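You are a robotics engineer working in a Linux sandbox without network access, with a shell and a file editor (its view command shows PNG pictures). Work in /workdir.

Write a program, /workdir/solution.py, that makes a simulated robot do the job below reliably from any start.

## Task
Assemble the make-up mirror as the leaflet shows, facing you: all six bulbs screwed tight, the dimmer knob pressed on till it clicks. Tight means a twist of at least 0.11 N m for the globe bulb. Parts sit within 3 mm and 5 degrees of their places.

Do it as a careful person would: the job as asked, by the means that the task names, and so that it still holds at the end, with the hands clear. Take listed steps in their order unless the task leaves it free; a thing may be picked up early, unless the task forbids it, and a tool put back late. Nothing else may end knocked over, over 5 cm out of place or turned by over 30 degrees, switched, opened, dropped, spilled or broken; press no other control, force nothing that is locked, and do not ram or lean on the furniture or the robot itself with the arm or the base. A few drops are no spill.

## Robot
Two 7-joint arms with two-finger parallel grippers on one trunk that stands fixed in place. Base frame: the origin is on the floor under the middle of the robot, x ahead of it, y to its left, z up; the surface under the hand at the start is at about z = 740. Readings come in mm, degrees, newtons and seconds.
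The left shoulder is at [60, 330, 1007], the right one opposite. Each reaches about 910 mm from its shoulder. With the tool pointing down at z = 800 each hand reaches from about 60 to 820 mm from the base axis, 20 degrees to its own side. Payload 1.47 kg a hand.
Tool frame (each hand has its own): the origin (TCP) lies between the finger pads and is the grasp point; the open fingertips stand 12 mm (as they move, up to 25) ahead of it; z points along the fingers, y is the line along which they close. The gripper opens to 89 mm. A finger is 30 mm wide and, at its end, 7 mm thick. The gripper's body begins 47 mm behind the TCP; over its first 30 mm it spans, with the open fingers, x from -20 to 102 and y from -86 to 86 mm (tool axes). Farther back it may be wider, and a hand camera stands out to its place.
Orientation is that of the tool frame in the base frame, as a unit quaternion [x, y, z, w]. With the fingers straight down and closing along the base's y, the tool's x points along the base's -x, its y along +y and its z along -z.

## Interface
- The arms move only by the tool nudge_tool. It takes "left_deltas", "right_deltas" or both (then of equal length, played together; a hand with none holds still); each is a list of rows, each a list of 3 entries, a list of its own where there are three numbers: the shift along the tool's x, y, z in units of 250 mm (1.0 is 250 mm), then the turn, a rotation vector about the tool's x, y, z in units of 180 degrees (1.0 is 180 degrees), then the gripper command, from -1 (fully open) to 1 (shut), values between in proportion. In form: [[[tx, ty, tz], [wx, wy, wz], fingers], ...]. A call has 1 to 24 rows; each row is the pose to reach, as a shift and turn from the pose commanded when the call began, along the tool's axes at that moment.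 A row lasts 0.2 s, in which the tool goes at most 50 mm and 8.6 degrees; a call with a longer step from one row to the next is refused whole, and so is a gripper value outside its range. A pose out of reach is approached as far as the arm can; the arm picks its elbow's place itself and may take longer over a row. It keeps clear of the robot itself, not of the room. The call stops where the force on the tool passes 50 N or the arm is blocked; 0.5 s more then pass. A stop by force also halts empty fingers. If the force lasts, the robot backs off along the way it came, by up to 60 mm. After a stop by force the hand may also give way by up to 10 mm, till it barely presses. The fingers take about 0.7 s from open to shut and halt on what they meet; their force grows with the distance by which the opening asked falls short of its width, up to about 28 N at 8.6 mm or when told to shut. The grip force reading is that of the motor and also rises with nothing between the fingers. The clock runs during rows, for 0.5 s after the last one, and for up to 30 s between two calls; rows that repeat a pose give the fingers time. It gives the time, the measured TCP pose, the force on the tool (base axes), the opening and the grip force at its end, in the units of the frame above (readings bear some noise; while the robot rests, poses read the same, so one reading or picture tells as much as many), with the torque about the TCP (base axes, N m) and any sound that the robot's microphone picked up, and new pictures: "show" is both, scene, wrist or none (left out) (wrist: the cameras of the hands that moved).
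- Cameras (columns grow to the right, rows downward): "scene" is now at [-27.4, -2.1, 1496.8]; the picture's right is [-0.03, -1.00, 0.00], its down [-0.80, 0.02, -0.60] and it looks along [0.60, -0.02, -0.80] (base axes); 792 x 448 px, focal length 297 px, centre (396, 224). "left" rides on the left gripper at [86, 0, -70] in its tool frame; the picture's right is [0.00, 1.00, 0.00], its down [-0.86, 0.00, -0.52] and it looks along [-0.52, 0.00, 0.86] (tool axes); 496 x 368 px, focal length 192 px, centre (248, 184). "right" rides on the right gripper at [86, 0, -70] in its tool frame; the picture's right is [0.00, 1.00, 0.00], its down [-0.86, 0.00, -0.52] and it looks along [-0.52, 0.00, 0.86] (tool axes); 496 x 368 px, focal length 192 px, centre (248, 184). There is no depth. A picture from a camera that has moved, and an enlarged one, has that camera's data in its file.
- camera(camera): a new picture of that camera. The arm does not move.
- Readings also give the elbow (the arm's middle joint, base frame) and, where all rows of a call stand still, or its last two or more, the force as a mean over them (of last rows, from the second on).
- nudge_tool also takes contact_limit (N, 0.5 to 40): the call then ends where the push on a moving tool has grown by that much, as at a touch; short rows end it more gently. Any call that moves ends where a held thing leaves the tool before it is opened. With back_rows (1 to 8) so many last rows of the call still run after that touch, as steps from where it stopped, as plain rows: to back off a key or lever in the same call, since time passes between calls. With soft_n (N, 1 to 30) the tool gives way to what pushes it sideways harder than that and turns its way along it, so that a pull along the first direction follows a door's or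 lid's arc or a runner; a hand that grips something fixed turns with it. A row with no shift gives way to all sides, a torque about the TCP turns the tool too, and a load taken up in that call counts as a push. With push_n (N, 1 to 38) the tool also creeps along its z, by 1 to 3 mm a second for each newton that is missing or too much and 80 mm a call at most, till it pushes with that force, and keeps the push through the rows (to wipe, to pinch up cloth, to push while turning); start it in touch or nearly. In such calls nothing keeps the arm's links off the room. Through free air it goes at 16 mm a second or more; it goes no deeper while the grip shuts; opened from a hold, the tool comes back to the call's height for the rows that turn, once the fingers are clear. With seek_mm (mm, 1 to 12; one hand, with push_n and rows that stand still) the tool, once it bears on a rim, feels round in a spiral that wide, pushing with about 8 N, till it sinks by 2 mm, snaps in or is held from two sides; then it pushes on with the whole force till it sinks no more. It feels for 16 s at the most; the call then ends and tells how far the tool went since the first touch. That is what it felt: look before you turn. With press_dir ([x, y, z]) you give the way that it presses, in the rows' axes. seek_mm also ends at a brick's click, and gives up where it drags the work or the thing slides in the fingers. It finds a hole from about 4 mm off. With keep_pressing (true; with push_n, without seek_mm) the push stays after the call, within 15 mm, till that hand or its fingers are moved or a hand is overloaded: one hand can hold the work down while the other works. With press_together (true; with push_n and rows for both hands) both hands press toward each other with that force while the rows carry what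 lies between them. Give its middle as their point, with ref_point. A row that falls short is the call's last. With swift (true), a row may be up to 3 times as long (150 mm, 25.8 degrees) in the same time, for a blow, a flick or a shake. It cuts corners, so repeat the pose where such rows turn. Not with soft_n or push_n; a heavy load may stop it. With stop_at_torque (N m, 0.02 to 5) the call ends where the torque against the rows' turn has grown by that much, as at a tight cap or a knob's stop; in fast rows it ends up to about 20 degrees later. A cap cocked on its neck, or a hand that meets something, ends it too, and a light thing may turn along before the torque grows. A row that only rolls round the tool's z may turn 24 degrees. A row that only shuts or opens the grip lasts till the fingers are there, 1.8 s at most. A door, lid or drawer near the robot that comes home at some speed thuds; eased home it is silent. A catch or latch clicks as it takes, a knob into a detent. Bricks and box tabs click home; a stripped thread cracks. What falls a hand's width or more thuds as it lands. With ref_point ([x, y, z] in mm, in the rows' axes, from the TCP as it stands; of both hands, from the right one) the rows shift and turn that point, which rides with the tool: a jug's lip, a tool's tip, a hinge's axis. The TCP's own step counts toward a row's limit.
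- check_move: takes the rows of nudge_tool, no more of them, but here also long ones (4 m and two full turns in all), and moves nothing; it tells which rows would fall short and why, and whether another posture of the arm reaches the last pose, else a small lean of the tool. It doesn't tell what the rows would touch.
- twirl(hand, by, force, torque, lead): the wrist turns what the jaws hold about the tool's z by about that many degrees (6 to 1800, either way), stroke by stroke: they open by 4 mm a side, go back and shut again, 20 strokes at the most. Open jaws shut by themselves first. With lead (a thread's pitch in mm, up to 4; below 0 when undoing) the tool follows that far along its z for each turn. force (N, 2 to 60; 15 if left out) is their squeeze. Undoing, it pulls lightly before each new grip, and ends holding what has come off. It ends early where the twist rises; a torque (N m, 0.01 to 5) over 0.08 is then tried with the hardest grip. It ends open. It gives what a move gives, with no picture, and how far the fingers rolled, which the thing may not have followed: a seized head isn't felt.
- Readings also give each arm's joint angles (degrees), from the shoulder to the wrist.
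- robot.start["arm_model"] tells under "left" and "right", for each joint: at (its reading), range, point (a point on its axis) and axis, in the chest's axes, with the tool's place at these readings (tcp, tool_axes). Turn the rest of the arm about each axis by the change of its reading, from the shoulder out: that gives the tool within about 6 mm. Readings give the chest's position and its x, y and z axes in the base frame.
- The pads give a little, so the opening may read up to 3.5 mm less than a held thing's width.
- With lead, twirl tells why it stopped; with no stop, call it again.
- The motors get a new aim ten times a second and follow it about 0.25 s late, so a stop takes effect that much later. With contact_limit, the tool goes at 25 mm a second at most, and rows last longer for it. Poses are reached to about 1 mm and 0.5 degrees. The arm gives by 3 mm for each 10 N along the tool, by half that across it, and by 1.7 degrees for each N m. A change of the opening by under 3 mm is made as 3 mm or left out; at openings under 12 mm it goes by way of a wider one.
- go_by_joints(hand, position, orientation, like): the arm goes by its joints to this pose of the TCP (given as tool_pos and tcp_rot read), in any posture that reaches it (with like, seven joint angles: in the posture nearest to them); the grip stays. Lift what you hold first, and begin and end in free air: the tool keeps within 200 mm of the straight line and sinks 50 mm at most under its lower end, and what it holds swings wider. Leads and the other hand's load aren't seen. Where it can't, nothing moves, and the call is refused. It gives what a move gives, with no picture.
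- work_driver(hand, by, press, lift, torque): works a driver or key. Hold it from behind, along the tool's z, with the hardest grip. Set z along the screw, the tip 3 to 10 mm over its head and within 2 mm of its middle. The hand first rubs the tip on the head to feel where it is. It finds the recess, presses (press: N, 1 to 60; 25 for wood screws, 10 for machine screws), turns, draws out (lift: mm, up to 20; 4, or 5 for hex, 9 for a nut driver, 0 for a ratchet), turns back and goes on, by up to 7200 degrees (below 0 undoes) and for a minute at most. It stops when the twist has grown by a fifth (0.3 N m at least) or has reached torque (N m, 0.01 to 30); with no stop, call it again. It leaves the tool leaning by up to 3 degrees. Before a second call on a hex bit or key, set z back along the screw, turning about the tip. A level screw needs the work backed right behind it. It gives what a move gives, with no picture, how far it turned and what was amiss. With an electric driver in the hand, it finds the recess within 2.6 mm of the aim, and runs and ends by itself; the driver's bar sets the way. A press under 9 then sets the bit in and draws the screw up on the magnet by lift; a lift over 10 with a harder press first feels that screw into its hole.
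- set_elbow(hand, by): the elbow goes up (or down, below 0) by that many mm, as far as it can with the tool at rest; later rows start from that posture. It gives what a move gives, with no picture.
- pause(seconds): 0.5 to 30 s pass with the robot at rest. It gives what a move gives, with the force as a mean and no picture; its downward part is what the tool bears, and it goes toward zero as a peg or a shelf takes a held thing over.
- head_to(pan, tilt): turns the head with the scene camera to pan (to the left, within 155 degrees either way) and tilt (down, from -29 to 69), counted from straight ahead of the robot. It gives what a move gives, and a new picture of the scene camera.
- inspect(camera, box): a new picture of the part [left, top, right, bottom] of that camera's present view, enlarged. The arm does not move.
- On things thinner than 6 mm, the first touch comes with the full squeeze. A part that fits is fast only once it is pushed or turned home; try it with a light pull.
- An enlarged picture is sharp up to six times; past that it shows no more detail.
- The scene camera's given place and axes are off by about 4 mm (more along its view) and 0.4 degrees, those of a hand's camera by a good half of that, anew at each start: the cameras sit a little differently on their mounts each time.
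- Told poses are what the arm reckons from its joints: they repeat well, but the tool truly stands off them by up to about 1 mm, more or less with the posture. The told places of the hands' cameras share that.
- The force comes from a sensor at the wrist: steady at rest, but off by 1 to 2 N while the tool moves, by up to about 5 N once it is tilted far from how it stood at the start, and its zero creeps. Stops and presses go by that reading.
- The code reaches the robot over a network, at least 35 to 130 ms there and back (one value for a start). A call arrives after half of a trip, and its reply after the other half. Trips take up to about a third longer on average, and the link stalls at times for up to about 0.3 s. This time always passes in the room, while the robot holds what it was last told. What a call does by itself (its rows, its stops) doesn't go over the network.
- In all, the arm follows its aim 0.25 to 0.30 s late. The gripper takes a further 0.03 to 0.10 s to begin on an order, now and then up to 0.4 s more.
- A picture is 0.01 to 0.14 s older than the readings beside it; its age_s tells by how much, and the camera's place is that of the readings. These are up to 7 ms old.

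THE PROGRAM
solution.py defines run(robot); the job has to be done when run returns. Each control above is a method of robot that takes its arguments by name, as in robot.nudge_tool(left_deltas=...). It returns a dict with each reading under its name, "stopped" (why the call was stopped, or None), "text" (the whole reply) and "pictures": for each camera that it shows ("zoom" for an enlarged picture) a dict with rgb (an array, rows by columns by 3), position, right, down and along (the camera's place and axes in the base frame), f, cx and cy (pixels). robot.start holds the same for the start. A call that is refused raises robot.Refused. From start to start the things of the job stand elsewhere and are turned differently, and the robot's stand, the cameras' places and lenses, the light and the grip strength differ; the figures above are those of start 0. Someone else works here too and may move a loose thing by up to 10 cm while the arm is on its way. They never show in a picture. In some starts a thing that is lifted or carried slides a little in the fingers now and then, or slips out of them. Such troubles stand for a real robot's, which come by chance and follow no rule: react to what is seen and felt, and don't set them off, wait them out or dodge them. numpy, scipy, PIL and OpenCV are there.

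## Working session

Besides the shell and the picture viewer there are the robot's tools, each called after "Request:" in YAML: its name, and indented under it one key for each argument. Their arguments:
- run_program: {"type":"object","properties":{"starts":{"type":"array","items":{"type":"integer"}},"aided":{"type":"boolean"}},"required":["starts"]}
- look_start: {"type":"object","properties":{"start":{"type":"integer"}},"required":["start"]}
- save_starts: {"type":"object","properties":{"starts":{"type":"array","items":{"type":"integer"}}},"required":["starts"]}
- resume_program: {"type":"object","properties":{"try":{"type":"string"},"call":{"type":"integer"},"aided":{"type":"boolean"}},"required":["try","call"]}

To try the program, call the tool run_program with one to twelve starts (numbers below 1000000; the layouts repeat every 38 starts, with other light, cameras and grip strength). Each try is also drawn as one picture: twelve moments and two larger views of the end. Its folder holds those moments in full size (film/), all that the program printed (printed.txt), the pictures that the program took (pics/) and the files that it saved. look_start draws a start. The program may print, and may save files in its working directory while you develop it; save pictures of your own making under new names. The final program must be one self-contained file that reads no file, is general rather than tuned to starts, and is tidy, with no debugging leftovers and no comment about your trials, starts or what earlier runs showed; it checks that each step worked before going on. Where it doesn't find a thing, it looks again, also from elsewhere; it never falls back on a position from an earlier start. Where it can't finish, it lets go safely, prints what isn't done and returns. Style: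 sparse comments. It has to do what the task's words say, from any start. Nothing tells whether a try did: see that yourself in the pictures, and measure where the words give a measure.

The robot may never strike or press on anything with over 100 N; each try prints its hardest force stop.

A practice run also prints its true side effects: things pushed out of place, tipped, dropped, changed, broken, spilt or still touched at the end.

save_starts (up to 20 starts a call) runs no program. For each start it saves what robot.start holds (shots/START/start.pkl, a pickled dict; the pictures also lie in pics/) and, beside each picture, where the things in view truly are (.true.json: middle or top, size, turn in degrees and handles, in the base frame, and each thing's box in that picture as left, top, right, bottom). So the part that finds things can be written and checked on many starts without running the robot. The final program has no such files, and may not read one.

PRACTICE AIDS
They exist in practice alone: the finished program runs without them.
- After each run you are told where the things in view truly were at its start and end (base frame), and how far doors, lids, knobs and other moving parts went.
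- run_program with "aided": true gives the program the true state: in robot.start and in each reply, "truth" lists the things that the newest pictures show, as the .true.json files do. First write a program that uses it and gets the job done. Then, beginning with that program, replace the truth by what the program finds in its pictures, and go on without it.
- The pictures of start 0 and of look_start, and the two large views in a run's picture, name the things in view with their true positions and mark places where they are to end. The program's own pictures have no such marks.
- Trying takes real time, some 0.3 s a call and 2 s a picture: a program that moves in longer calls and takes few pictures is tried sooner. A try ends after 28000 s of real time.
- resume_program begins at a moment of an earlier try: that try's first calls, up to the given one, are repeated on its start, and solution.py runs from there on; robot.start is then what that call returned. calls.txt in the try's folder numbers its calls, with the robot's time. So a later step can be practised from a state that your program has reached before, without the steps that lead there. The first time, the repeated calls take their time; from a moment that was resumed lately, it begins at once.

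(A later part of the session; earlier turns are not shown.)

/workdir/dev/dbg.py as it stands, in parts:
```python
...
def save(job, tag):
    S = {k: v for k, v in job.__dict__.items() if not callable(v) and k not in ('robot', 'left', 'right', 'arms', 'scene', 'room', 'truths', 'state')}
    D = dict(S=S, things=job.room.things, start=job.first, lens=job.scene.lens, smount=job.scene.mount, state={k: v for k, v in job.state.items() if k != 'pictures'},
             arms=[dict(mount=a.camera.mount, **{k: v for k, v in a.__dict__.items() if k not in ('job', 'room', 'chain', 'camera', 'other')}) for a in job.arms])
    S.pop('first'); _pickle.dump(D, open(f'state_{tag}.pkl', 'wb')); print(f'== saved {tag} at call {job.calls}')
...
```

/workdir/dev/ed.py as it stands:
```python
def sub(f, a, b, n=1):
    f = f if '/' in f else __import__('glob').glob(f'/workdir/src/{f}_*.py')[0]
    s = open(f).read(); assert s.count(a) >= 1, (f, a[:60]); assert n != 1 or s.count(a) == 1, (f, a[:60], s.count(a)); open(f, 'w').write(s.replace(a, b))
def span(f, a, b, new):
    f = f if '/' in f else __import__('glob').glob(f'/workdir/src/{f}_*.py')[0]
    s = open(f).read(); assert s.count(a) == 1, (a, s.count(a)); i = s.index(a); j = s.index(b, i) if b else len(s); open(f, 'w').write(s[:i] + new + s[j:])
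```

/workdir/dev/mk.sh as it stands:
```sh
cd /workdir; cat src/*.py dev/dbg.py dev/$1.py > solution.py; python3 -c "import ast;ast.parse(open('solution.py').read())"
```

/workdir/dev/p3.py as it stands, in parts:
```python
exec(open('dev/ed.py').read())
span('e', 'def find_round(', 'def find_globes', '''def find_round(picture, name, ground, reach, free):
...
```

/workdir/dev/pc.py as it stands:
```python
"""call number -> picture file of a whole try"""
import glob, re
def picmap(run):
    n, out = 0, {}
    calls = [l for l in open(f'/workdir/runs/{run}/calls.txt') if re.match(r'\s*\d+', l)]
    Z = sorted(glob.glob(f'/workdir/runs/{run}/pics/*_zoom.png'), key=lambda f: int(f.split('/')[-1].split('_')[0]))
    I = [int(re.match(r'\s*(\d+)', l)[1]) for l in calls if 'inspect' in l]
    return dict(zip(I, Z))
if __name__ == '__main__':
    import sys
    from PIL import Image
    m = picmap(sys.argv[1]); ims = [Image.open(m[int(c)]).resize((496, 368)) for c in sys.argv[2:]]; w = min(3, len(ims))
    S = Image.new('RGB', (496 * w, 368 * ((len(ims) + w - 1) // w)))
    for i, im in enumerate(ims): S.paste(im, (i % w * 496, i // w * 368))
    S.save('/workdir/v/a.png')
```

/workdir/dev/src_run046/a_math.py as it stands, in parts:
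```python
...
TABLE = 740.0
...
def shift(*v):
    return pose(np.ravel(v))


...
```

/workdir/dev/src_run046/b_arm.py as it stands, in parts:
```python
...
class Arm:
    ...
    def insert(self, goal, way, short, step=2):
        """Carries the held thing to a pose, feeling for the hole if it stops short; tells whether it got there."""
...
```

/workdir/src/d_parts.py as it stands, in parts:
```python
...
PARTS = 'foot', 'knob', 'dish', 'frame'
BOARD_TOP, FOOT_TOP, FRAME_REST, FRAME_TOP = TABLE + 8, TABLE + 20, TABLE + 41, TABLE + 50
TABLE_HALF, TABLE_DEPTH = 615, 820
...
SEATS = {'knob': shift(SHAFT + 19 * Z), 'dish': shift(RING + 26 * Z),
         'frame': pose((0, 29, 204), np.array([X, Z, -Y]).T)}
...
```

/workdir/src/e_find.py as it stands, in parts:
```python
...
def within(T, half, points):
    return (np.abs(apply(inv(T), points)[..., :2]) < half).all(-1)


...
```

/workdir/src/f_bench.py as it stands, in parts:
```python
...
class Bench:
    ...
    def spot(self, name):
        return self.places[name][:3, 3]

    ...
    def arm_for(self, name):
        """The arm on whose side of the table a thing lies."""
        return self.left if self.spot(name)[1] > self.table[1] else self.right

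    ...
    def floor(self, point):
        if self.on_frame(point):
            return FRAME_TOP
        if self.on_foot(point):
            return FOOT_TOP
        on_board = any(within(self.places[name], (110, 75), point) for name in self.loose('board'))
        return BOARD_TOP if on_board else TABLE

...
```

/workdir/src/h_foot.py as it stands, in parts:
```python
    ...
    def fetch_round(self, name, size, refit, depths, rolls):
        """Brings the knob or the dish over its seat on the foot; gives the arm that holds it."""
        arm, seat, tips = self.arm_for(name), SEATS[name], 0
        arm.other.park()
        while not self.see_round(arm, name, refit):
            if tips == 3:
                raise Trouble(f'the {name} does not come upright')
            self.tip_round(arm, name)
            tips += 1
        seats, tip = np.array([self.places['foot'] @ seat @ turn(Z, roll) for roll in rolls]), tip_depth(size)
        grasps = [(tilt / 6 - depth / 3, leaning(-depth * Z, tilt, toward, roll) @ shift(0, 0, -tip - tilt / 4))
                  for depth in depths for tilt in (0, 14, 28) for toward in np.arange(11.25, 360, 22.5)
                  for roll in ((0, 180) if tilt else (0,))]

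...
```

```bash
cd /workdir && for s in 497 499 500 505; do echo "=== $s"; awk '/@@ FAULT/{f=1} f' runs/049_start$s/log.txt | grep -v "^#\|bulb \|saved\|frame at\|dish at\|foot at\|clear_hand\|look_round" | cut -c1-150 | uniq | head -48; done
```

```text
=== 497
@@ FAULT knob seat 25 [540.6 -228.4 838.9]
!! install_knob: injected drop
Setback: injected drop.
>> survey
    knob at [547.6 -284.0 749.0] err [-3.4 3.0 -4.0] yaw -0.0/-4.0 tilt 0.0/90 (#104)
>> install_knob
>> see_round right knob
    knob at [552.0 -284.3 749.0] err [1.0 2.7 -4.0] yaw 0.0/-4.0 tilt 0.0/90 (#109)
   upright False axis [0.06 1.00 0.01]
    knob at [551.9 -286.3 752.3] err [0.9 0.7 -0.7] yaw 86.4/-4.0 tilt 89.5/90 (#110)
>> tip_round right knob
   grasp [-0.3 -0.7 21.3] axis [0.87 -0.49 0.01] tool [0.00 0.00 -1.00]
>> check_hold right
   grasp [-1.6 0.0 21.5] axis [0.88 -0.47 0.01]
>> check_hold right
   grasp [-1.9 0.1 21.7] axis [0.88 -0.47 0.02]
>> take right knob
   grasp [6.6 0.3 16.6] axis [1.00 0.00 -0.01] tool [0.00 0.00 -1.00]
>> check_hold right
   grasp [6.3 -0.3 16.5] axis [1.00 0.02 -0.01]
    knob at [552.8 -287.7 807.4] err [0.8 0.3 -0.6] yaw 86.9/-2.0 tilt 89.4/85 (#137)
>> see_round right knob
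    knob at [418.7 -549.9 749.0] err [-0.3 0.1 -0.0] yaw 0.0/-154.0 tilt 0.0/0 (#150)
   upright True axis [-0.00 -0.00 1.00]
    knob at [419.0 -549.7 749.1] err [0.0 0.3 0.1] yaw -153.5/-154.0 tilt 0.3/0 (#151)
>> take right knob
   grasp [0.3 0.1 11.8] axis [-0.01 -0.00 -1.00] tool [0.01 0.00 -1.00]
@@ FAULT knob here 45 [418.7 -550.1 827.9]
!! install_knob: injected drop
Setback: injected drop.
>> survey
    knob at [409.8 -671.0 749.0] err [-4.2 13.0 0.0] yaw 0.0/-178.0 tilt 0.0/180 (#174)
>> install_knob
>> see_round right knob
    knob at [415.0 -684.0 749.0] err [1.0 0.0 0.0] yaw 0.0/-178.0 tilt 0.0/180 (#179)
   upright False axis [-0.00 0.00 -1.00]
    knob at [415.1 -684.0 748.6] err [1.1 0.0 -0.4] yaw -180.0/-178.0 tilt 179.9/180 (#180)
>> tip_round right knob
>> take right knob
   grasp [-13.8 -0.2 27.8] axis [-0.75 0.01 0.66] tool [-0.00 -0.75 -0.67]
>> check_hold right
   grasp [-14.3 -0.0 28.1] axis [-0.75 0.01 0.66]
    knob at [413.9 -683.6 801.7] err [0.9 -0.6 -1.3] yaw 179.9/-178.0 tilt 179.1/180 (#189)
!! tip_round: stopped (right hand): the held thing left the tool; the commanded pose is now the measured one
!! install_knob: stopped (right hand): the held thing left the tool; the commanded pose is now the measured one
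Setback: stopped (right hand): the held thing left the tool; the commanded pose is now the measured one.
>> survey
>> search knob
=== 499
@@ FAULT knob way 25 [541.8 -118.7 865.0]
!! install_knob: injected drop
Setback: injected drop.
>> survey
    knob at [475.5 -123.5 749.0] err [8.5 -1.5 -11.0] yaw 0.0/-41.0 tilt 0.0/180 (#94)
>> install_knob
>> see_round right knob
    knob at [465.0 -121.5 749.0] err [-2.0 0.5 -11.0] yaw 0.0/-41.0 tilt 0.0/180 (#97)
!! see_round: the knob is not where it was
!! install_knob: the knob is not where it was
Setback: the knob is not where it was.
>> survey
>> search knob
>> survey
!! search: no knob is to be seen
Setback: no knob is to be seen.
>> survey
    knob at [475.4 -123.4 749.0] err [8.4 -1.4 -11.0] yaw 0.0/-41.0 tilt 0.0/180 (#187)
>> install_knob
>> see_round right knob
    knob at [466.6 -121.1 749.0] err [-0.4 0.9 -11.0] yaw 0.0/-41.0 tilt 0.0/180 (#192)
!! see_round: the knob is not where it was
!! install_knob: the knob is not where it was
Setback: the knob is not where it was.
>> survey
>> search knob
>> survey
!! search: no knob is to be seen
Setback: no knob is to be seen.
>> survey
    knob at [475.5 -123.4 749.0] err [8.5 -1.4 -11.0] yaw 0.0/-41.0 tilt 0.0/180 (#278)
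>> install_knob
>> see_round right knob
    knob at [465.5 -120.4 749.0] err [-1.5 1.6 -11.0] yaw -0.0/-41.0 tilt 0.0/180 (#283)
   upright False axis [-0.00 -0.00 -1.00]
    knob at [466.1 -121.7 749.7] err [-0.9 0.3 -10.3] yaw 180.0/-41.0 tilt 179.8/180 (#284)
>> tip_round right knob
!! tip_round: the knob is hemmed in
!! install_knob: the knob is hemmed in
Setback: the knob is hemmed in.
Not done: the knob is not in place; the dish is not in place; the frame is not in place; 6 of the bulbs are not tight.
=== 500
@@ FAULT knob way 25 [461.4 -92.4 865.0]
!! install_knob: injected drop
Setback: injected drop.
>> survey
    knob at [441.9 -10.9 749.0] err [7.9 1.1 -10.0] yaw 0.0/110.0 tilt 0.0/165 (#112)
>> install_knob
>> see_round right knob
    knob at [435.8 -10.8 749.0] err [1.8 1.2 -10.0] yaw -0.0/110.0 tilt 0.0/165 (#117)
   upright False axis [-0.00 0.00 -1.00]
    knob at [436.2 -10.9 749.2] err [2.2 1.1 -9.8] yaw 180.0/110.0 tilt 180.0/165 (#118)
>> tip_round right knob
!! tip_round: the knob is hemmed in
!! install_knob: the knob is hemmed in
Setback: the knob is hemmed in.
>> survey
    knob at [442.3 -11.0 749.0] err [8.3 1.0 -10.0] yaw 0.0/110.0 tilt 0.0/165 (#126)
>> install_knob
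>> see_round right knob
    knob at [436.0 -11.7 749.0] err [2.0 0.3 -10.0] yaw 0.0/110.0 tilt 0.0/165 (#130)
   upright False axis [-0.00 -0.00 -1.00]
    knob at [436.9 -10.5 749.1] err [2.9 1.5 -9.9] yaw 180.0/110.0 tilt 180.0/165 (#131)
>> tip_round right knob
!! tip_round: the knob is hemmed in
!! install_knob: the knob is hemmed in
Setback: the knob is hemmed in.
>> survey
    knob at [442.1 -11.1 749.0] err [8.1 0.9 -10.0] yaw 0.0/110.0 tilt 0.0/165 (#139)
>> install_knob
>> see_round right knob
    knob at [436.1 -11.3 749.0] err [2.1 0.7 -10.0] yaw -0.0/110.0 tilt 0.0/165 (#144)
   upright False axis [-0.00 0.00 -1.00]
    knob at [436.6 -11.1 749.3] err [2.6 0.9 -9.7] yaw 180.0/110.0 tilt 179.8/165 (#145)
>> tip_round right knob
!! tip_round: the knob is hemmed in
!! install_knob: the knob is hemmed in
Setback: the knob is hemmed in.
>> survey
    knob at [442.2 -11.1 749.0] err [8.2 0.9 -10.0] yaw 0.0/110.0 tilt 0.0/165 (#154)
>> install_knob
>> see_round right knob
    knob at [436.2 -11.4 749.0] err [2.2 0.6 -10.0] yaw -0.0/110.0 tilt 0.0/165 (#158)
   upright False axis [-0.00 -0.00 -1.00]
    knob at [436.7 -10.5 749.1] err [2.7 1.5 -9.9] yaw 180.0/110.0 tilt 180.0/165 (#159)
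>> tip_round right knob
!! tip_round: the knob is hemmed in
!! install_knob: the knob is hemmed in
Setback: the knob is hemmed in.
>> survey
=== 505
@@ FAULT knob frame 0 [513.9 -65.2 866.0]
!! install_knob: injected drop
Setback: injected drop.
>> survey
    knob at [516.2 -65.5 799.0] err [2.2 -1.5 -2.0] yaw -0.0/61.0 tilt 0.0/0 (#114)
>> install_knob
>> see_round left knob
    knob at [512.7 -65.5 799.0] err [-1.3 -1.5 -2.0] yaw 0.0/61.0 tilt 0.0/0 (#119)
   upright True axis [0.00 -0.00 1.00]
    knob at [512.8 -65.4 799.5] err [-1.2 -1.4 -1.5] yaw 60.3/61.0 tilt 0.1/0 (#120)
>> take left knob
   grasp [-6.9 0.2 19.9] axis [-0.47 -0.00 -0.88] tool [0.14 0.45 -0.88]
@@ FAULT knob here 25 [514.2 -62.4 878.9]
!! install_knob: injected drop
Setback: injected drop.
>> survey
    knob at [507.5 -85.7 799.0] err [2.5 0.3 -2.0] yaw -0.0/58.0 tilt 0.0/0 (#143)
>> install_knob
>> see_round left knob
    knob at [504.5 -86.6 799.0] err [-0.5 -0.6 -2.0] yaw 0.0/58.0 tilt 0.0/0 (#148)
   upright True axis [0.00 0.00 1.00]
    knob at [504.3 -86.3 799.5] err [-0.7 -0.3 -1.5] yaw 57.5/58.0 tilt 0.1/0 (#149)
>> take left knob
!! take: the left arm finds no way there
>> take left knob
!! take: the left arm finds no way there
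!! install_knob: the left arm finds no way there
Setback: the left arm finds no way there.
>> survey
    knob at [507.6 -85.7 799.0] err [2.6 0.3 -2.0] yaw -0.0/58.0 tilt 0.0/0 (#161)
>> install_knob
>> see_round left knob
    knob at [504.2 -87.1 799.0] err [-0.8 -1.1 -2.0] yaw -0.0/58.0 tilt 0.0/0 (#165)
   upright True axis [0.00 0.00 1.00]
    knob at [504.4 -86.6 799.6] err [-0.6 -0.6 -1.4] yaw 57.3/58.0 tilt 0.1/0 (#166)
>> take left knob
!! take: the left arm finds no way there
>> take left knob
!! take: the left arm finds no way there
!! install_knob: the left arm finds no way there
Setback: the left arm finds no way there.
>> survey
    knob at [507.7 -85.8 799.0] err [2.7 0.2 -2.0] yaw -0.0/58.0 tilt 0.0/0 (#178)
>> install_knob
>> see_round left knob
    knob at [504.7 -87.2 799.0] err [-0.3 -1.2 -2.0] yaw -0.0/58.0 tilt 0.0/0 (#182)
   upright True axis [0.00 0.00 1.00]
    knob at [504.3 -86.3 799.6] err [-0.7 -0.3 -1.4] yaw 57.5/58.0 tilt 0.1/0 (#183)
```

```bash
cd /workdir && cat > dev/p4.py <<'EOF'
exec(open('dev/ed.py').read())
sub('d', '''BOARD_TOP, FOOT_TOP, FRAME_REST, FRAME_TOP = TABLE + 8, TABLE + 20, TABLE + 41, TABLE + 50''', '''BOARD_TOP, REST_TOP, FOOT_TOP, FRAME_REST, FRAME_TOP = TABLE + np.array([8, 11, 20, 41, 50])''')
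sub('f', '''        on_board = any(''', '''        if 'rest' in self.places and within(self.places['rest'] @ shift(0, -35, 0), (97, 157), point):
            return REST_TOP
        on_board = any(''')
sub('h', '''        arm, seat, tips = self.arm_for(name), SEATS[name], 0
''', '''        arm, seat, tips = self.arm_for(name), SEATS[name], 0
        if self.in_a_row in (2, 4) and abs(self.spot(name)[1] - self.table[1]) < 200:
            arm = arm.other
''')
EOF
python3 dev/p4.py; sh dev/mk.sh e26; grep -n "rest" src/*.py | grep -v "resting\|rests" | cut -c1-170
```

```text
src/b_arm.py:294:        """Postures at the first pose from which the arm can follow the rest, with costs."""
src/d_parts.py:29:    'rest': [(shift(0, -35, -35), (95, 155, 6), 0)] + [(shift(0, y, -21), (88, 13, 12), 0) for y in (95, -92)],
src/d_parts.py:115:def rest_outline(eye):
src/e_find.py:68:def find_rest(picture, frame, near):
src/e_find.py:69:    """Finds the frame's rest near a pose, by the edges that the frame leaves in view."""
src/e_find.py:71:        rows, eye = rest_outline(picture.eye(near)), picture.eye(frame)
src/f_bench.py:99:        if 'rest' in self.places and within(self.places['rest'] @ shift(0, -35, 0), (97, 157), point):
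src/f_bench.py:139:        """Finds the lying frame and, if it has shifted, its rest."""
src/f_bench.py:144:        rest = self.places.get('rest', T)
src/f_bench.py:145:        if norm((T - rest)[:3, 3]) > 2.5:
src/f_bench.py:146:            share, found = best(find_rest(picture, T, near) for near in (rest, flat(*T[:2, 3], FRAME_REST, yaw_of(T))))
src/f_bench.py:147:            rest = found if share > .6 else rest
src/f_bench.py:148:        self.note('rest', rest)
src/f_bench.py:170:        rest = self.places.get('rest', shift(0, 0, 0)) @ shift(0, -35, 0)
src/f_bench.py:171:        for _, T in find_boards(picture, centre, reach, lambda p: self.free(p) and not within(rest, (105, 165), p)):
src/g_job.py:50:        self.forget('leaflet', 'rest')
src/h_foot.py:6:        rest = self.spot('rest')
src/h_foot.py:7:        poses = np.array([flat(rest[0] + x, self.table[1] + y, TABLE, -90)
src/h_foot.py:43:            nearest = stops[np.argsort(norm(stops[:, :3, 3] - goal[:3, 3]))[:1]]
src/h_foot.py:44:            ends += [(15 + abs(swing) * (1 - share) / 8, B) for B in nearest
src/i_frame.py:11:        off = inv(self.places['rest']) @ self.places['frame']
src/i_frame.py:15:        """Draws the frame back into its place on the rest, by a socket that goes ahead."""
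src/i_frame.py:16:        F, goal = self.places['frame'], self.places['rest'] @ shift(0, 2, 0)
src/i_frame.py:36:            raise Trouble('the frame lies askew on its rest')
src/i_frame.py:50:            return 4 * max(0, 10 - self.room.hand_clearance(lane, balls, ('frame', 'rest')).min())
src/i_frame.py:79:        """Lays the frame back on its rest, the way it was raised."""
src/i_frame.py:93:        self.note('frame', self.places['rest'])
src/j_bulbs.py:117:                rest = end - rolled(start, arm.pose)
src/j_bulbs.py:118:                if rest > 2 * pace and not seated:
src/j_bulbs.py:119:                    seated = arm.roll(rest, rest * LEAD, pace, stop_at_torque=.12)
```

Request:
run_program:
  starts: [499,500,505,496,498,501,503,504]
  aided: true

```text
start 499: the program ran to its end; ended at 384 s after 299 calls; force stops 0; side effects: none; picture: runs/050_start499/film.png
truly, at the start (base frame, mm): mirror foot middle [654.0, 23.0, 767.0], turned -7.0 degrees; mirror frame middle [406.0, 29.0, 789.0], turned 8.0 degrees; ring dish middle [535.0, 335.0, 761.0], turned -90.0 degrees; dimmer knob middle [527.0, -222.0, 757.0], turned -96.0 degrees; globe bulb middle [403.0, 335.0, 764.0], turned -156.0 degrees; globe bulb middle [311.0, 297.0, 756.0], turned 18.0 degrees; globe bulb middle [547.0, 244.0, 765.0], turned -11.0 degrees; globe bulb middle [427.0, -308.0, 764.0], turned -114.0 degrees; globe bulb middle [576.0, -306.0, 764.0], turned -170.0 degrees; globe bulb middle [587.0, -162.0, 764.0], turned 74.0 degrees; black bulb board middle [505.0, -235.0, 750.0], turned -90.0 degrees; frame rest middle [406.0, 25.0, 756.0], turned -82.0 degrees; grey bulb board middle [505.0, 305.0, 750.0], turned -90.0 degrees
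truly, at the end (base frame, mm): mirror foot middle [580.0, 54.0, 767.0], turned -89.0 degrees; mirror frame middle [406.0, 29.0, 789.0], turned 8.0 degrees; ring dish middle [562.0, 114.0, 773.0], turned -176.0 degrees; dimmer knob middle [559.0, -12.0, 770.0], turned -91.0 degrees; globe bulb middle [403.0, 335.0, 764.0], turned -156.0 degrees; globe bulb middle [311.0, 297.0, 756.0], turned 18.0 degrees; globe bulb middle [547.0, 244.0, 765.0], turned -11.0 degrees; globe bulb middle [427.0, -308.0, 764.0], turned -114.0 degrees; globe bulb middle [576.0, -306.0, 764.0], turned -170.0 degrees; globe bulb middle [587.0, -162.0, 764.0], turned 74.0 degrees; frame rest middle [406.0, 25.0, 756.0], turned -82.0 degrees; grey bulb board middle [505.0, 305.0, 750.0], turned -90.0 degrees; bulb mirror leaflet middle [790.0, 406.0, 873.0], turned -82.0 degrees; black bulb board middle [505.0, -235.0, 750.0], turned -90.0 degrees
FAULT knob way 25
Setback: injected drop.
FAULT knob seat 0
Setback: injected drop.
FAULT dish frame 45
Setback: injected drop.
FAULT dish frame 25
Setback: injected drop.
setbacks 4 fitted 3 tight 0 cpu 62

start 500: the program ran to its end; ended at 499 s after 400 calls; force stops 0; side effects: none; picture: runs/050_start500/film.png
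truly, at the start (base frame, mm): mirror foot middle [575.0, 88.0, 767.0], turned 145.0 degrees; mirror frame middle [339.0, 95.0, 789.0], turned -3.0 degrees; ring dish middle [382.0, 394.0, 761.0], turned 175.0 degrees; dimmer knob middle [439.0, -187.0, 757.0], turned 27.0 degrees; globe bulb middle [531.0, 313.0, 768.0], turned 58.0 degrees; globe bulb middle [414.0, 299.0, 764.0], turned -169.0 degrees; globe bulb middle [513.0, 360.0, 764.0], turned -76.0 degrees; globe bulb middle [510.0, -264.0, 764.0], turned -56.0 degrees; globe bulb middle [418.0, -221.0, 764.0], turned 60.0 degrees; globe bulb middle [524.0, -183.0, 764.0], turned -5.0 degrees; black bulb board middle [445.0, -188.0, 750.0], turned -93.0 degrees; frame rest middle [338.0, 91.0, 756.0], turned -93.0 degrees; grey bulb board middle [455.0, 355.0, 750.0], turned -90.0 degrees
truly, at the end (base frame, mm): mirror foot middle [511.0, 65.0, 767.0], turned -90.0 degrees; mirror frame middle [339.0, 95.0, 789.0], turned -3.0 degrees; ring dish middle [493.0, 125.0, 773.0], turned 119.0 degrees; dimmer knob middle [488.0, -1.0, 770.0], turned -92.0 degrees; globe bulb middle [531.0, 313.0, 768.0], turned 59.0 degrees; globe bulb middle [414.0, 299.0, 764.0], turned -170.0 degrees; globe bulb middle [513.0, 360.0, 764.0], turned -75.0 degrees; globe bulb middle [513.0, -262.0, 764.0], turned -32.0 degrees; globe bulb middle [369.0, -149.0, 778.0], turned 125.0 degrees; globe bulb middle [524.0, -183.0, 764.0], turned -5.0 degrees; frame rest middle [338.0, 91.0, 756.0], turned -93.0 degrees; grey bulb board middle [455.0, 355.0, 750.0], turned -90.0 degrees; black bulb board middle [445.0, -189.0, 750.0], turned -93.0 degrees; bulb mirror leaflet middle [710.0, 449.0, 873.0], turned -88.0 degrees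; pyjama shorts middle [606.0, -416.0, 774.0], its own corners (two of the hem, then the upper outer ends) [[616.0, -371.0, 741.0], [487.0, -380.0, 741.0], [488.0, -484.0, 745.0], [636.0, -510.0, 742.0]], the middle of its top edge [530.0, -437.0, 741.0], 18% lying open
FAULT knob way 25
Setback: injected drop.
FAULT knob way 0
Setback: injected drop.
Setback: a thing slipped out of the fingers.
FAULT dish here 0
Setback: injected drop.
FAULT dish frame 45
Setback: injected drop.
setbacks 5 fitted 3 tight 0 cpu 93

start 505: the program ran to its end; ended at 1907 s after 1510 calls; force stops 0; side effects: none; picture: runs/050_start505/film.png
truly, at the start (base frame, mm): mirror foot middle [778.0, -124.0, 767.0], turned 3.0 degrees; mirror frame middle [553.0, -131.0, 789.0], turned 1.0 degrees; ring dish middle [673.0, 203.0, 761.0], turned -161.0 degrees; dimmer knob middle [663.0, -442.0, 757.0], turned 86.0 degrees; globe bulb middle [604.0, 89.0, 765.0], turned 50.0 degrees; globe bulb middle [686.0, 92.0, 767.0], turned -42.0 degrees; globe bulb middle [586.0, 181.0, 764.0], turned 45.0 degrees; globe bulb middle [751.0, -458.0, 764.0], turned 33.0 degrees; globe bulb middle [610.0, -422.0, 764.0], turned 22.0 degrees; globe bulb middle [667.0, -250.0, 756.0], turned -46.0 degrees; grey bulb board middle [629.0, 149.0, 750.0], turned -86.0 degrees; frame rest middle [553.0, -135.0, 756.0], turned -89.0 degrees; black bulb board middle [650.0, -398.0, 750.0], turned -91.0 degrees
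truly, at the end (base frame, mm): mirror foot middle [724.0, -74.0, 767.0], turned -89.0 degrees; mirror frame middle [553.0, -131.0, 789.0], turned 1.0 degrees; ring dish middle [710.0, -21.0, 778.0], turned -133.0 degrees; dimmer knob middle [702.0, -140.0, 770.0], turned -89.0 degrees; globe bulb middle [604.0, 89.0, 765.0], turned 50.0 degrees; globe bulb middle [686.0, 92.0, 767.0], turned -42.0 degrees; globe bulb middle [586.0, 181.0, 764.0], turned 45.0 degrees; globe bulb middle [751.0, -458.0, 764.0], turned 33.0 degrees; globe bulb middle [610.0, -422.0, 764.0], turned 22.0 degrees; globe bulb middle [667.0, -250.0, 756.0], turned -46.0 degrees
FAULT knob frame 0
Setback: injected drop.
FAULT knob here 25
Setback: injected drop.
FAULT dish seat 45
Setback: injected drop.
Setback: the dish is not where it was.
Setback: the dish is not where it was.
Setback: the dish is not where it was.
Setback: the dish is not where it was.
Setback: the dish is not where it was.
Setback: the dish is not where it was.
Setback: the dish is not where it was.
Setback: the dish is not where it was.
Setback: the dish is not where it was.
Setback: the dish is not where it was.
Setback: the dish is not where it was.
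Setback: no dish is to be seen.
Setback: the dish is not where it was.
Setback: no dish is to be seen.
Setback: the dish is not where it was.
Setback: no dish is to be seen.
setbacks 19 fitted 2 tight 0 cpu 370

start 496: the program ran to its end; ended at 746 s after 712 calls; force stops 0; side effects: none; picture: runs/050_start496/film.png
truly, at the start (base frame, mm): mirror foot middle [641.0, -9.0, 767.0], turned 14.0 degrees; mirror frame middle [368.0, 46.0, 789.0], turned 5.0 degrees; ring dish middle [535.0, 335.0, 761.0], turned -90.0 degrees; dimmer knob middle [538.0, -272.0, 757.0], turned -145.0 degrees; globe bulb middle [465.0, 342.0, 764.0], turned 78.0 degrees; globe bulb middle [559.0, 470.0, 759.0], turned -52.0 degrees; globe bulb middle [583.0, 318.0, 764.0], turned 148.0 degrees; globe bulb middle [434.0, -280.0, 765.0], turned -130.0 degrees; globe bulb middle [492.0, -192.0, 778.0], turned -88.0 degrees; globe bulb middle [587.0, -205.0, 764.0], turned 102.0 degrees; frame rest middle [369.0, 42.0, 756.0], turned -85.0 degrees; black bulb board middle [508.0, -221.0, 750.0], turned -88.0 degrees; grey bulb board middle [505.0, 305.0, 750.0], turned -90.0 degrees
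truly, at the end (base frame, mm): mirror foot middle [547.0, 12.0, 767.0], turned -90.0 degrees; mirror frame middle [368.0, 46.0, 789.0], turned 5.0 degrees; ring dish middle [535.0, 335.0, 761.0], turned -90.0 degrees; dimmer knob middle [543.0, 7.0, 773.0], turned 44.0 degrees; globe bulb middle [465.0, 342.0, 764.0], turned 78.0 degrees; globe bulb middle [559.0, 470.0, 759.0], turned -52.0 degrees; globe bulb middle [583.0, 318.0, 764.0], turned 148.0 degrees; globe bulb middle [431.0, -278.0, 765.0], turned -168.0 degrees; globe bulb middle [492.0, -192.0, 778.0], turned -88.0 degrees; globe bulb middle [431.0, -194.0, 778.0], turned 12.0 degrees; grey bulb board middle [505.0, 305.0, 750.0], turned -90.0 degrees; black bulb board middle [508.0, -222.0, 750.0], turned -88.0 degrees
FAULT knob way 45
Setback: injected drop.
FAULT knob seat 45
Setback: injected drop.
Setback: the knob is hemmed in.
Setback: the knob is hemmed in.
Setback: the knob is hemmed in.
Setback: the knob is hemmed in.
Setback: the knob is hemmed in.
Setback: the knob is hemmed in.
Setback: the knob is hemmed in.
Setback: the knob is hemmed in.
Setback: the knob is hemmed in.
Setback: the knob is hemmed in.
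Setback: the knob is hemmed in.
Setback: the knob is hemmed in.
Setback: the knob is hemmed in.
Setback: the knob is hemmed in.
Setback: the knob is hemmed in.
Setback: the knob is hemmed in.
Setback: the knob is hemmed in.
Setback: the knob is hemmed in.
Setback: the knob is hemmed in.
Setback: the knob is hemmed in.
Setback: the knob is hemmed in.
Setback: the knob is hemmed in.
Setback: the knob is hemmed in.
setbacks 25 fitted 1 tight 0 cpu 231

start 498: the program ran to its end; ended at 337 s after 262 calls; force stops 0; side effects: none; picture: runs/050_start498/film.png
truly, at the start (base frame, mm): mirror foot middle [700.0, -37.0, 767.0], turned -88.0 degrees; mirror frame middle [495.0, 39.0, 789.0], turned 0.0 degrees; ring dish middle [561.0, 352.0, 761.0], turned -58.0 degrees; dimmer knob middle [491.0, -307.0, 757.0], turned -144.0 degrees; globe bulb middle [403.0, 212.0, 756.0], turned 54.0 degrees; globe bulb middle [756.0, 205.0, 756.0], turned 25.0 degrees; globe bulb middle [656.0, 373.0, 764.0], turned 32.0 degrees; globe bulb middle [550.0, -183.0, 769.0], turned -127.0 degrees; globe bulb middle [567.0, -278.0, 764.0], turned 83.0 degrees; globe bulb middle [664.0, -267.0, 764.0], turned 84.0 degrees; frame rest middle [495.0, 35.0, 756.0], turned -90.0 degrees; grey bulb board middle [605.0, 305.0, 750.0], turned -90.0 degrees; black bulb board middle [582.0, -248.0, 750.0], turned -88.0 degrees
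truly, at the end (base frame, mm): mirror foot middle [665.0, 14.0, 767.0], turned -90.0 degrees; mirror frame middle [495.0, 39.0, 789.0], turned 0.0 degrees; ring dish middle [647.0, 75.0, 773.0], turned 43.0 degrees; dimmer knob middle [643.0, -52.0, 770.0], turned -91.0 degrees; globe bulb middle [403.0, 212.0, 756.0], turned 54.0 degrees; globe bulb middle [756.0, 205.0, 756.0], turned 25.0 degrees; globe bulb middle [656.0, 373.0, 764.0], turned 37.0 degrees; globe bulb middle [544.0, -184.0, 765.0], turned -159.0 degrees; globe bulb middle [575.0, -278.0, 764.0], turned 34.0 degrees; globe bulb middle [664.0, -267.0, 764.0], turned 84.0 degrees; frame rest middle [495.0, 35.0, 756.0], turned -90.0 degrees; grey bulb board middle [605.0, 305.0, 750.0], turned -90.0 degrees; black bulb board middle [582.0, -248.0, 750.0], turned -88.0 degrees; bulb mirror leaflet middle [932.0, 367.0, 873.0], turned -80.0 degrees
FAULT knob seat 0
Setback: injected drop.
FAULT knob seat 25
Setback: injected drop.
FAULT dish here 25
Setback: injected drop.
FAULT dish here 25
Setback: injected drop.
setbacks 4 fitted 3 tight 0 cpu 58

start 501: the program ran to its end; ended at 1070 s after 832 calls; force stops 0; side effects: none; picture: runs/050_start501/film.png
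truly, at the start (base frame, mm): mirror foot middle [643.0, -3.0, 767.0], turned -106.0 degrees; mirror frame middle [428.0, 37.0, 789.0], turned 0.0 degrees; ring dish middle [557.0, 328.0, 761.0], turned 112.0 degrees; dimmer knob middle [492.0, -282.0, 757.0], turned -154.0 degrees; globe bulb middle [466.0, 347.0, 764.0], turned 68.0 degrees; globe bulb middle [354.0, 216.0, 756.0], turned 55.0 degrees; globe bulb middle [627.0, 248.0, 764.0], turned 52.0 degrees; globe bulb middle [425.0, -259.0, 761.0], turned -176.0 degrees; globe bulb middle [630.0, -265.0, 764.0], turned -42.0 degrees; globe bulb middle [547.0, -271.0, 764.0], turned -129.0 degrees; frame rest middle [428.0, 33.0, 756.0], turned -90.0 degrees; grey bulb board middle [555.0, 306.0, 750.0], turned -94.0 degrees; black bulb board middle [543.0, -227.0, 750.0], turned -86.0 degrees
truly, at the end (base frame, mm): mirror foot middle [597.0, 15.0, 767.0], turned -90.0 degrees; mirror frame middle [428.0, 37.0, 789.0], turned 0.0 degrees; ring dish middle [575.0, 47.0, 778.0], turned 121.0 degrees; dimmer knob middle [575.0, -51.0, 770.0], turned -88.0 degrees; globe bulb middle [466.0, 347.0, 764.0], turned 68.0 degrees; globe bulb middle [354.0, 216.0, 756.0], turned 55.0 degrees; globe bulb middle [627.0, 248.0, 764.0], turned 52.0 degrees; globe bulb middle [425.0, -259.0, 761.0], turned -176.0 degrees; globe bulb middle [630.0, -265.0, 764.0], turned -42.0 degrees; globe bulb middle [547.0, -271.0, 764.0], turned -129.0 degrees; grey bulb board middle [555.0, 306.0, 750.0], turned -94.0 degrees; black bulb board middle [543.0, -227.0, 750.0], turned -86.0 degrees
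FAULT knob frame 45
Setback: injected drop.
FAULT knob way 45
Setback: injected drop.
FAULT dish seat 45
Setback: injected drop.
Setback: the dish is not where it was.
Setback: the dish is not where it was.
Setback: no dish is to be seen.
Setback: the dish is not where it was.
Setback: no dish is to be seen.
Setback: the dish is not where it was.
Setback: the dish is not where it was.
Setback: no dish is to be seen.
Setback: the dish is not where it was.
Setback: no dish is to be seen.
Setback: the dish is not where it was.
Setback: no dish is to be seen.
setbacks 15 fitted 2 tight 0 cpu 201

start 503: the program ran to its end; ended at 2760 s after 2124 calls; force stops 0; side effects: none; picture: runs/050_start503/film.png
truly, at the start (base frame, mm): mirror foot middle [684.0, -149.0, 767.0], turned -88.0 degrees; mirror frame middle [462.0, -114.0, 789.0], turned 7.0 degrees; ring dish middle [585.0, 202.0, 761.0], turned -96.0 degrees; dimmer knob middle [639.0, -379.0, 757.0], turned 1.0 degrees; globe bulb middle [474.0, 154.0, 778.0], turned -96.0 degrees; globe bulb middle [476.0, 239.0, 765.0], turned 162.0 degrees; globe bulb middle [728.0, 224.0, 756.0], turned -107.0 degrees; globe bulb middle [524.0, -340.0, 764.0], turned 55.0 degrees; globe bulb middle [628.0, -455.0, 765.0], turned -43.0 degrees; globe bulb middle [482.0, -416.0, 764.0], turned 73.0 degrees; frame rest middle [462.0, -118.0, 756.0], turned -83.0 degrees; grey bulb board middle [551.0, 176.0, 750.0], turned -96.0 degrees; black bulb board middle [548.0, -396.0, 750.0], turned -91.0 degrees
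truly, at the end (base frame, mm): mirror foot middle [633.0, -63.0, 767.0], turned -90.0 degrees; mirror frame middle [462.0, -114.0, 789.0], turned 7.0 degrees; ring dish middle [585.0, 202.0, 761.0], turned -96.0 degrees; dimmer knob middle [985.0, -228.0, 753.0], turned 61.0 degrees; globe bulb middle [474.0, 154.0, 778.0], turned -96.0 degrees; globe bulb middle [476.0, 239.0, 765.0], turned 162.0 degrees; globe bulb middle [728.0, 224.0, 756.0], turned -107.0 degrees; globe bulb middle [525.0, -340.0, 764.0], turned 54.0 degrees; globe bulb middle [474.0, -365.0, 778.0], turned 49.0 degrees; globe bulb middle [482.0, -416.0, 764.0], turned 73.0 degrees; black bulb board middle [549.0, -396.0, 750.0], turned -91.0 degrees
FAULT knob here 45
Setback: injected drop.
FAULT knob seat 45
Setback: injected drop.
Setback: no knob is to be seen.
Setback: no knob is to be seen.
Setback: the knob is not where it was.
Setback: no knob is to be seen.
Setback: no knob is to be seen.
Setback: the knob is not where it was.
Setback: no knob is to be seen.
Setback: the knob is not where it was.
Setback: no knob is to be seen.
Setback: no knob is to be seen.
Setback: no knob is to be seen.
Setback: the knob is not where it was.
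Setback: no knob is to be seen.
Setback: the knob is not where it was.
Setback: the knob is not where it was.
Setback: no knob is to be seen.
Setback: no knob is to be seen.
Setback: the knob is not where it was.
Setback: no knob is to be seen.
Setback: no knob is to be seen.
Setback: the knob is not where it was.
Setback: the knob is not where it was.
Setback: no knob is to be seen.
setbacks 25 fitted 1 tight 0 cpu 789

start 504: the program ran to its end; ended at 1034 s after 888 calls; force stops 0; side effects: none; picture: runs/050_start504/film.png
truly, at the start (base frame, mm): mirror foot middle [579.0, 28.0, 767.0], turned -156.0 degrees; mirror frame middle [322.0, 39.0, 789.0], turned 4.0 degrees; ring dish middle [384.0, 381.0, 761.0], turned -113.0 degrees; dimmer knob middle [484.0, -201.0, 757.0], turned -152.0 degrees; globe bulb middle [472.0, 372.0, 764.0], turned 107.0 degrees; globe bulb middle [467.0, 282.0, 768.0], turned 42.0 degrees; globe bulb middle [560.0, 349.0, 764.0], turned 37.0 degrees; globe bulb middle [400.0, -220.0, 765.0], turned 11.0 degrees; globe bulb middle [476.0, -274.0, 764.0], turned 9.0 degrees; globe bulb middle [411.0, -318.0, 764.0], turned -20.0 degrees; grey bulb board middle [455.0, 332.0, 750.0], turned -94.0 degrees; bulb mirror leaflet middle [729.0, 370.0, 873.0], turned -92.0 degrees; frame rest middle [322.0, 35.0, 756.0], turned -86.0 degrees; black bulb board middle [441.0, -267.0, 750.0], turned -78.0 degrees
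truly, at the end (base frame, mm): mirror foot middle [494.0, 22.0, 767.0], turned -90.0 degrees; mirror frame middle [322.0, 39.0, 789.0], turned 4.0 degrees; ring dish middle [384.0, 381.0, 761.0], turned -113.0 degrees; dimmer knob middle [374.0, -78.0, 761.0], turned -25.0 degrees; globe bulb middle [472.0, 372.0, 764.0], turned 107.0 degrees; globe bulb middle [467.0, 282.0, 768.0], turned 42.0 degrees; globe bulb middle [560.0, 349.0, 764.0], turned 37.0 degrees; globe bulb middle [400.0, -220.0, 765.0], turned 11.0 degrees; globe bulb middle [476.0, -274.0, 764.0], turned 9.0 degrees; globe bulb middle [411.0, -318.0, 764.0], turned -20.0 degrees; grey bulb board middle [455.0, 332.0, 750.0], turned -94.0 degrees; black bulb board middle [441.0, -267.0, 750.0], turned -78.0 degrees; pyjama shorts middle [606.0, -467.0, 774.0], its own corners (two of the hem, then the upper outer ends) [[616.0, -421.0, 741.0], [487.0, -430.0, 741.0], [488.0, -534.0, 745.0], [636.0, -560.0, 742.0]], the middle of its top edge [530.0, -487.0, 741.0], 18% lying open
FAULT knob way 45
Setback: injected drop.
Setback: the knob is hemmed in.
Setback: the knob is hemmed in.
Setback: the knob is hemmed in.
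Setback: the knob is hemmed in.
Setback: the knob is hemmed in.
Setback: the knob is hemmed in.
Setback: the knob is hemmed in.
Setback: the knob is hemmed in.
Setback: the knob is hemmed in.
Setback: the knob is hemmed in.
Setback: the knob is hemmed in.
Setback: the knob is hemmed in.
Setback: the knob is hemmed in.
Setback: the knob is hemmed in.
Setback: the knob is hemmed in.
Setback: the knob is hemmed in.
Setback: the knob is hemmed in.
Setback: the knob is hemmed in.
Setback: the knob is hemmed in.
Setback: the knob is hemmed in.
Setback: the knob is hemmed in.
Setback: the knob is hemmed in.
Setback: the knob is hemmed in.
Setback: the knob is hemmed in.
setbacks 25 fitted 1 tight 0 cpu 413
```

```bash
cd /workdir && for s in 505 501; do echo "=== $s"; awk '/@@ FAULT dish/{f=1} f' runs/050_start$s/log.txt | grep -v "^#\|bulb \|saved\|frame at\|knob at\|foot at\|clear_hand\|look_round" | cut -c1-150 | uniq | head -24; done; for s in 496 504; do echo "=== $s"; grep -B6 -m1 "hemmed" runs/050_start$s/log.txt | cut -c1-150; done
```

```text
=== 505
@@ FAULT dish seat 45 [709.5 -15.2 845.8]
!! install_dish: injected drop
Setback: injected drop.
>> survey
    dish at [712.7 -20.4 773.0] err [2.7 0.6 -5.0] yaw 0.0/-133.0 tilt 0.0/18 (#202)
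>> install_dish
>> see_round left dish
    dish at [707.6 -19.0 773.0] err [-2.4 2.0 -5.0] yaw 0.0/-133.0 tilt 0.0/18 (#208)
!! see_round: the dish is not where it was
!! install_dish: the dish is not where it was
Setback: the dish is not where it was.
>> survey
>> search dish
>> survey
>> install_dish
>> see_round left dish
    dish at [712.6 -21.8 773.0] err [2.6 -0.8 -5.0] yaw 0.0/-133.0 tilt 0.0/18 (#306)
!! see_round: the dish is not where it was
!! install_dish: the dish is not where it was
Setback: the dish is not where it was.
>> survey
>> search dish
>> survey
>> install_dish
=== 501
@@ FAULT dish seat 45 [582.3 78.3 845.8]
!! install_dish: injected drop
Setback: injected drop.
>> survey
    dish at [578.5 45.2 773.0] err [3.5 -1.8 -5.0] yaw -0.0/121.0 tilt 0.0/18 (#166)
>> install_dish
>> see_round left dish
    dish at [574.2 44.2 773.0] err [-0.8 -2.8 -5.0] yaw 0.0/121.0 tilt 0.0/18 (#171)
!! see_round: the dish is not where it was
!! install_dish: the dish is not where it was
Setback: the dish is not where it was.
>> survey
>> search dish
>> survey
>> install_dish
>> see_round left dish
    dish at [580.5 48.5 773.0] err [5.5 1.5 -5.0] yaw 0.0/121.0 tilt 0.0/18 (#262)
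!! see_round: the dish is not where it was
!! install_dish: the dish is not where it was
Setback: the dish is not where it was.
>> survey
>> search dish
>> survey
!! search: no dish is to be seen
=== 496
#186 t=226.5 go_b R like=[15 6 15 127 38 26 -66] off=3 p=[523.0 -28.3 923.2] F=[0.6 0.7 -0.1] T=[-0.07 0.05 0.02] op=0.0 q=[18 6 13 127 38 27 -67] 
#187 t=227.7 nudg2 R  p=[523.0 -27.5 923.8] F=[0.7 0.9 -0.3] T=[-0.09 0.08 0.02] op=88.8 q=[18 6 13 127 39 26 -67] 
    knob at [542.2 7.6 769.0] err [-0.8 0.6 -4.0] yaw 0.0/44.0 tilt 0.0/85 (#188)
   upright False axis [-0.68 0.74 0.02]
    knob at [543.1 6.4 772.8] err [0.1 -0.6 -0.2] yaw -47.5/44.0 tilt 89.1/85 (#189)
>> tip_round right knob
!! tip_round: the knob is hemmed in
=== 504
>> look_round right
#119 t=153.7 nudg7 R  p=[382.2 -114.3 915.0] F=[0.5 0.4 -0.1] T=[-0.05 0.06 0.03] op=89.0 q=[41 -16 -20 147 35 47 -102] 
    knob at [373.9 -76.7 760.0] err [-0.1 1.3 -1.0] yaw -0.0/-25.0 tilt 0.0/85 (#120)
   upright False axis [-0.45 -0.89 0.05]
    knob at [373.9 -76.8 762.5] err [-0.1 1.2 1.5] yaw -116.7/-25.0 tilt 87.4/85 (#121)
>> tip_round right knob
!! tip_round: the knob is hemmed in
```

```bash
cd /workdir; python3 - <<'EOF'
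import sys; sys.path.insert(0, 'dev')
from pc import picmap
from PIL import Image
L = [('050_start505', 209), ('050_start501', 172), ('050_start496', 189), ('050_start496', 188), ('050_start504', 121), ('050_start504', 120)]
S = Image.new('RGB', (496 * 3, 368 * 2))
for i, (r, c) in enumerate(L): S.paste(Image.open(picmap(r)[c]).resize((496, 368)), (i % 3 * 496, i // 3 * 368))
S.save('v/a.png')
EOF
```

```text
(no output)
```

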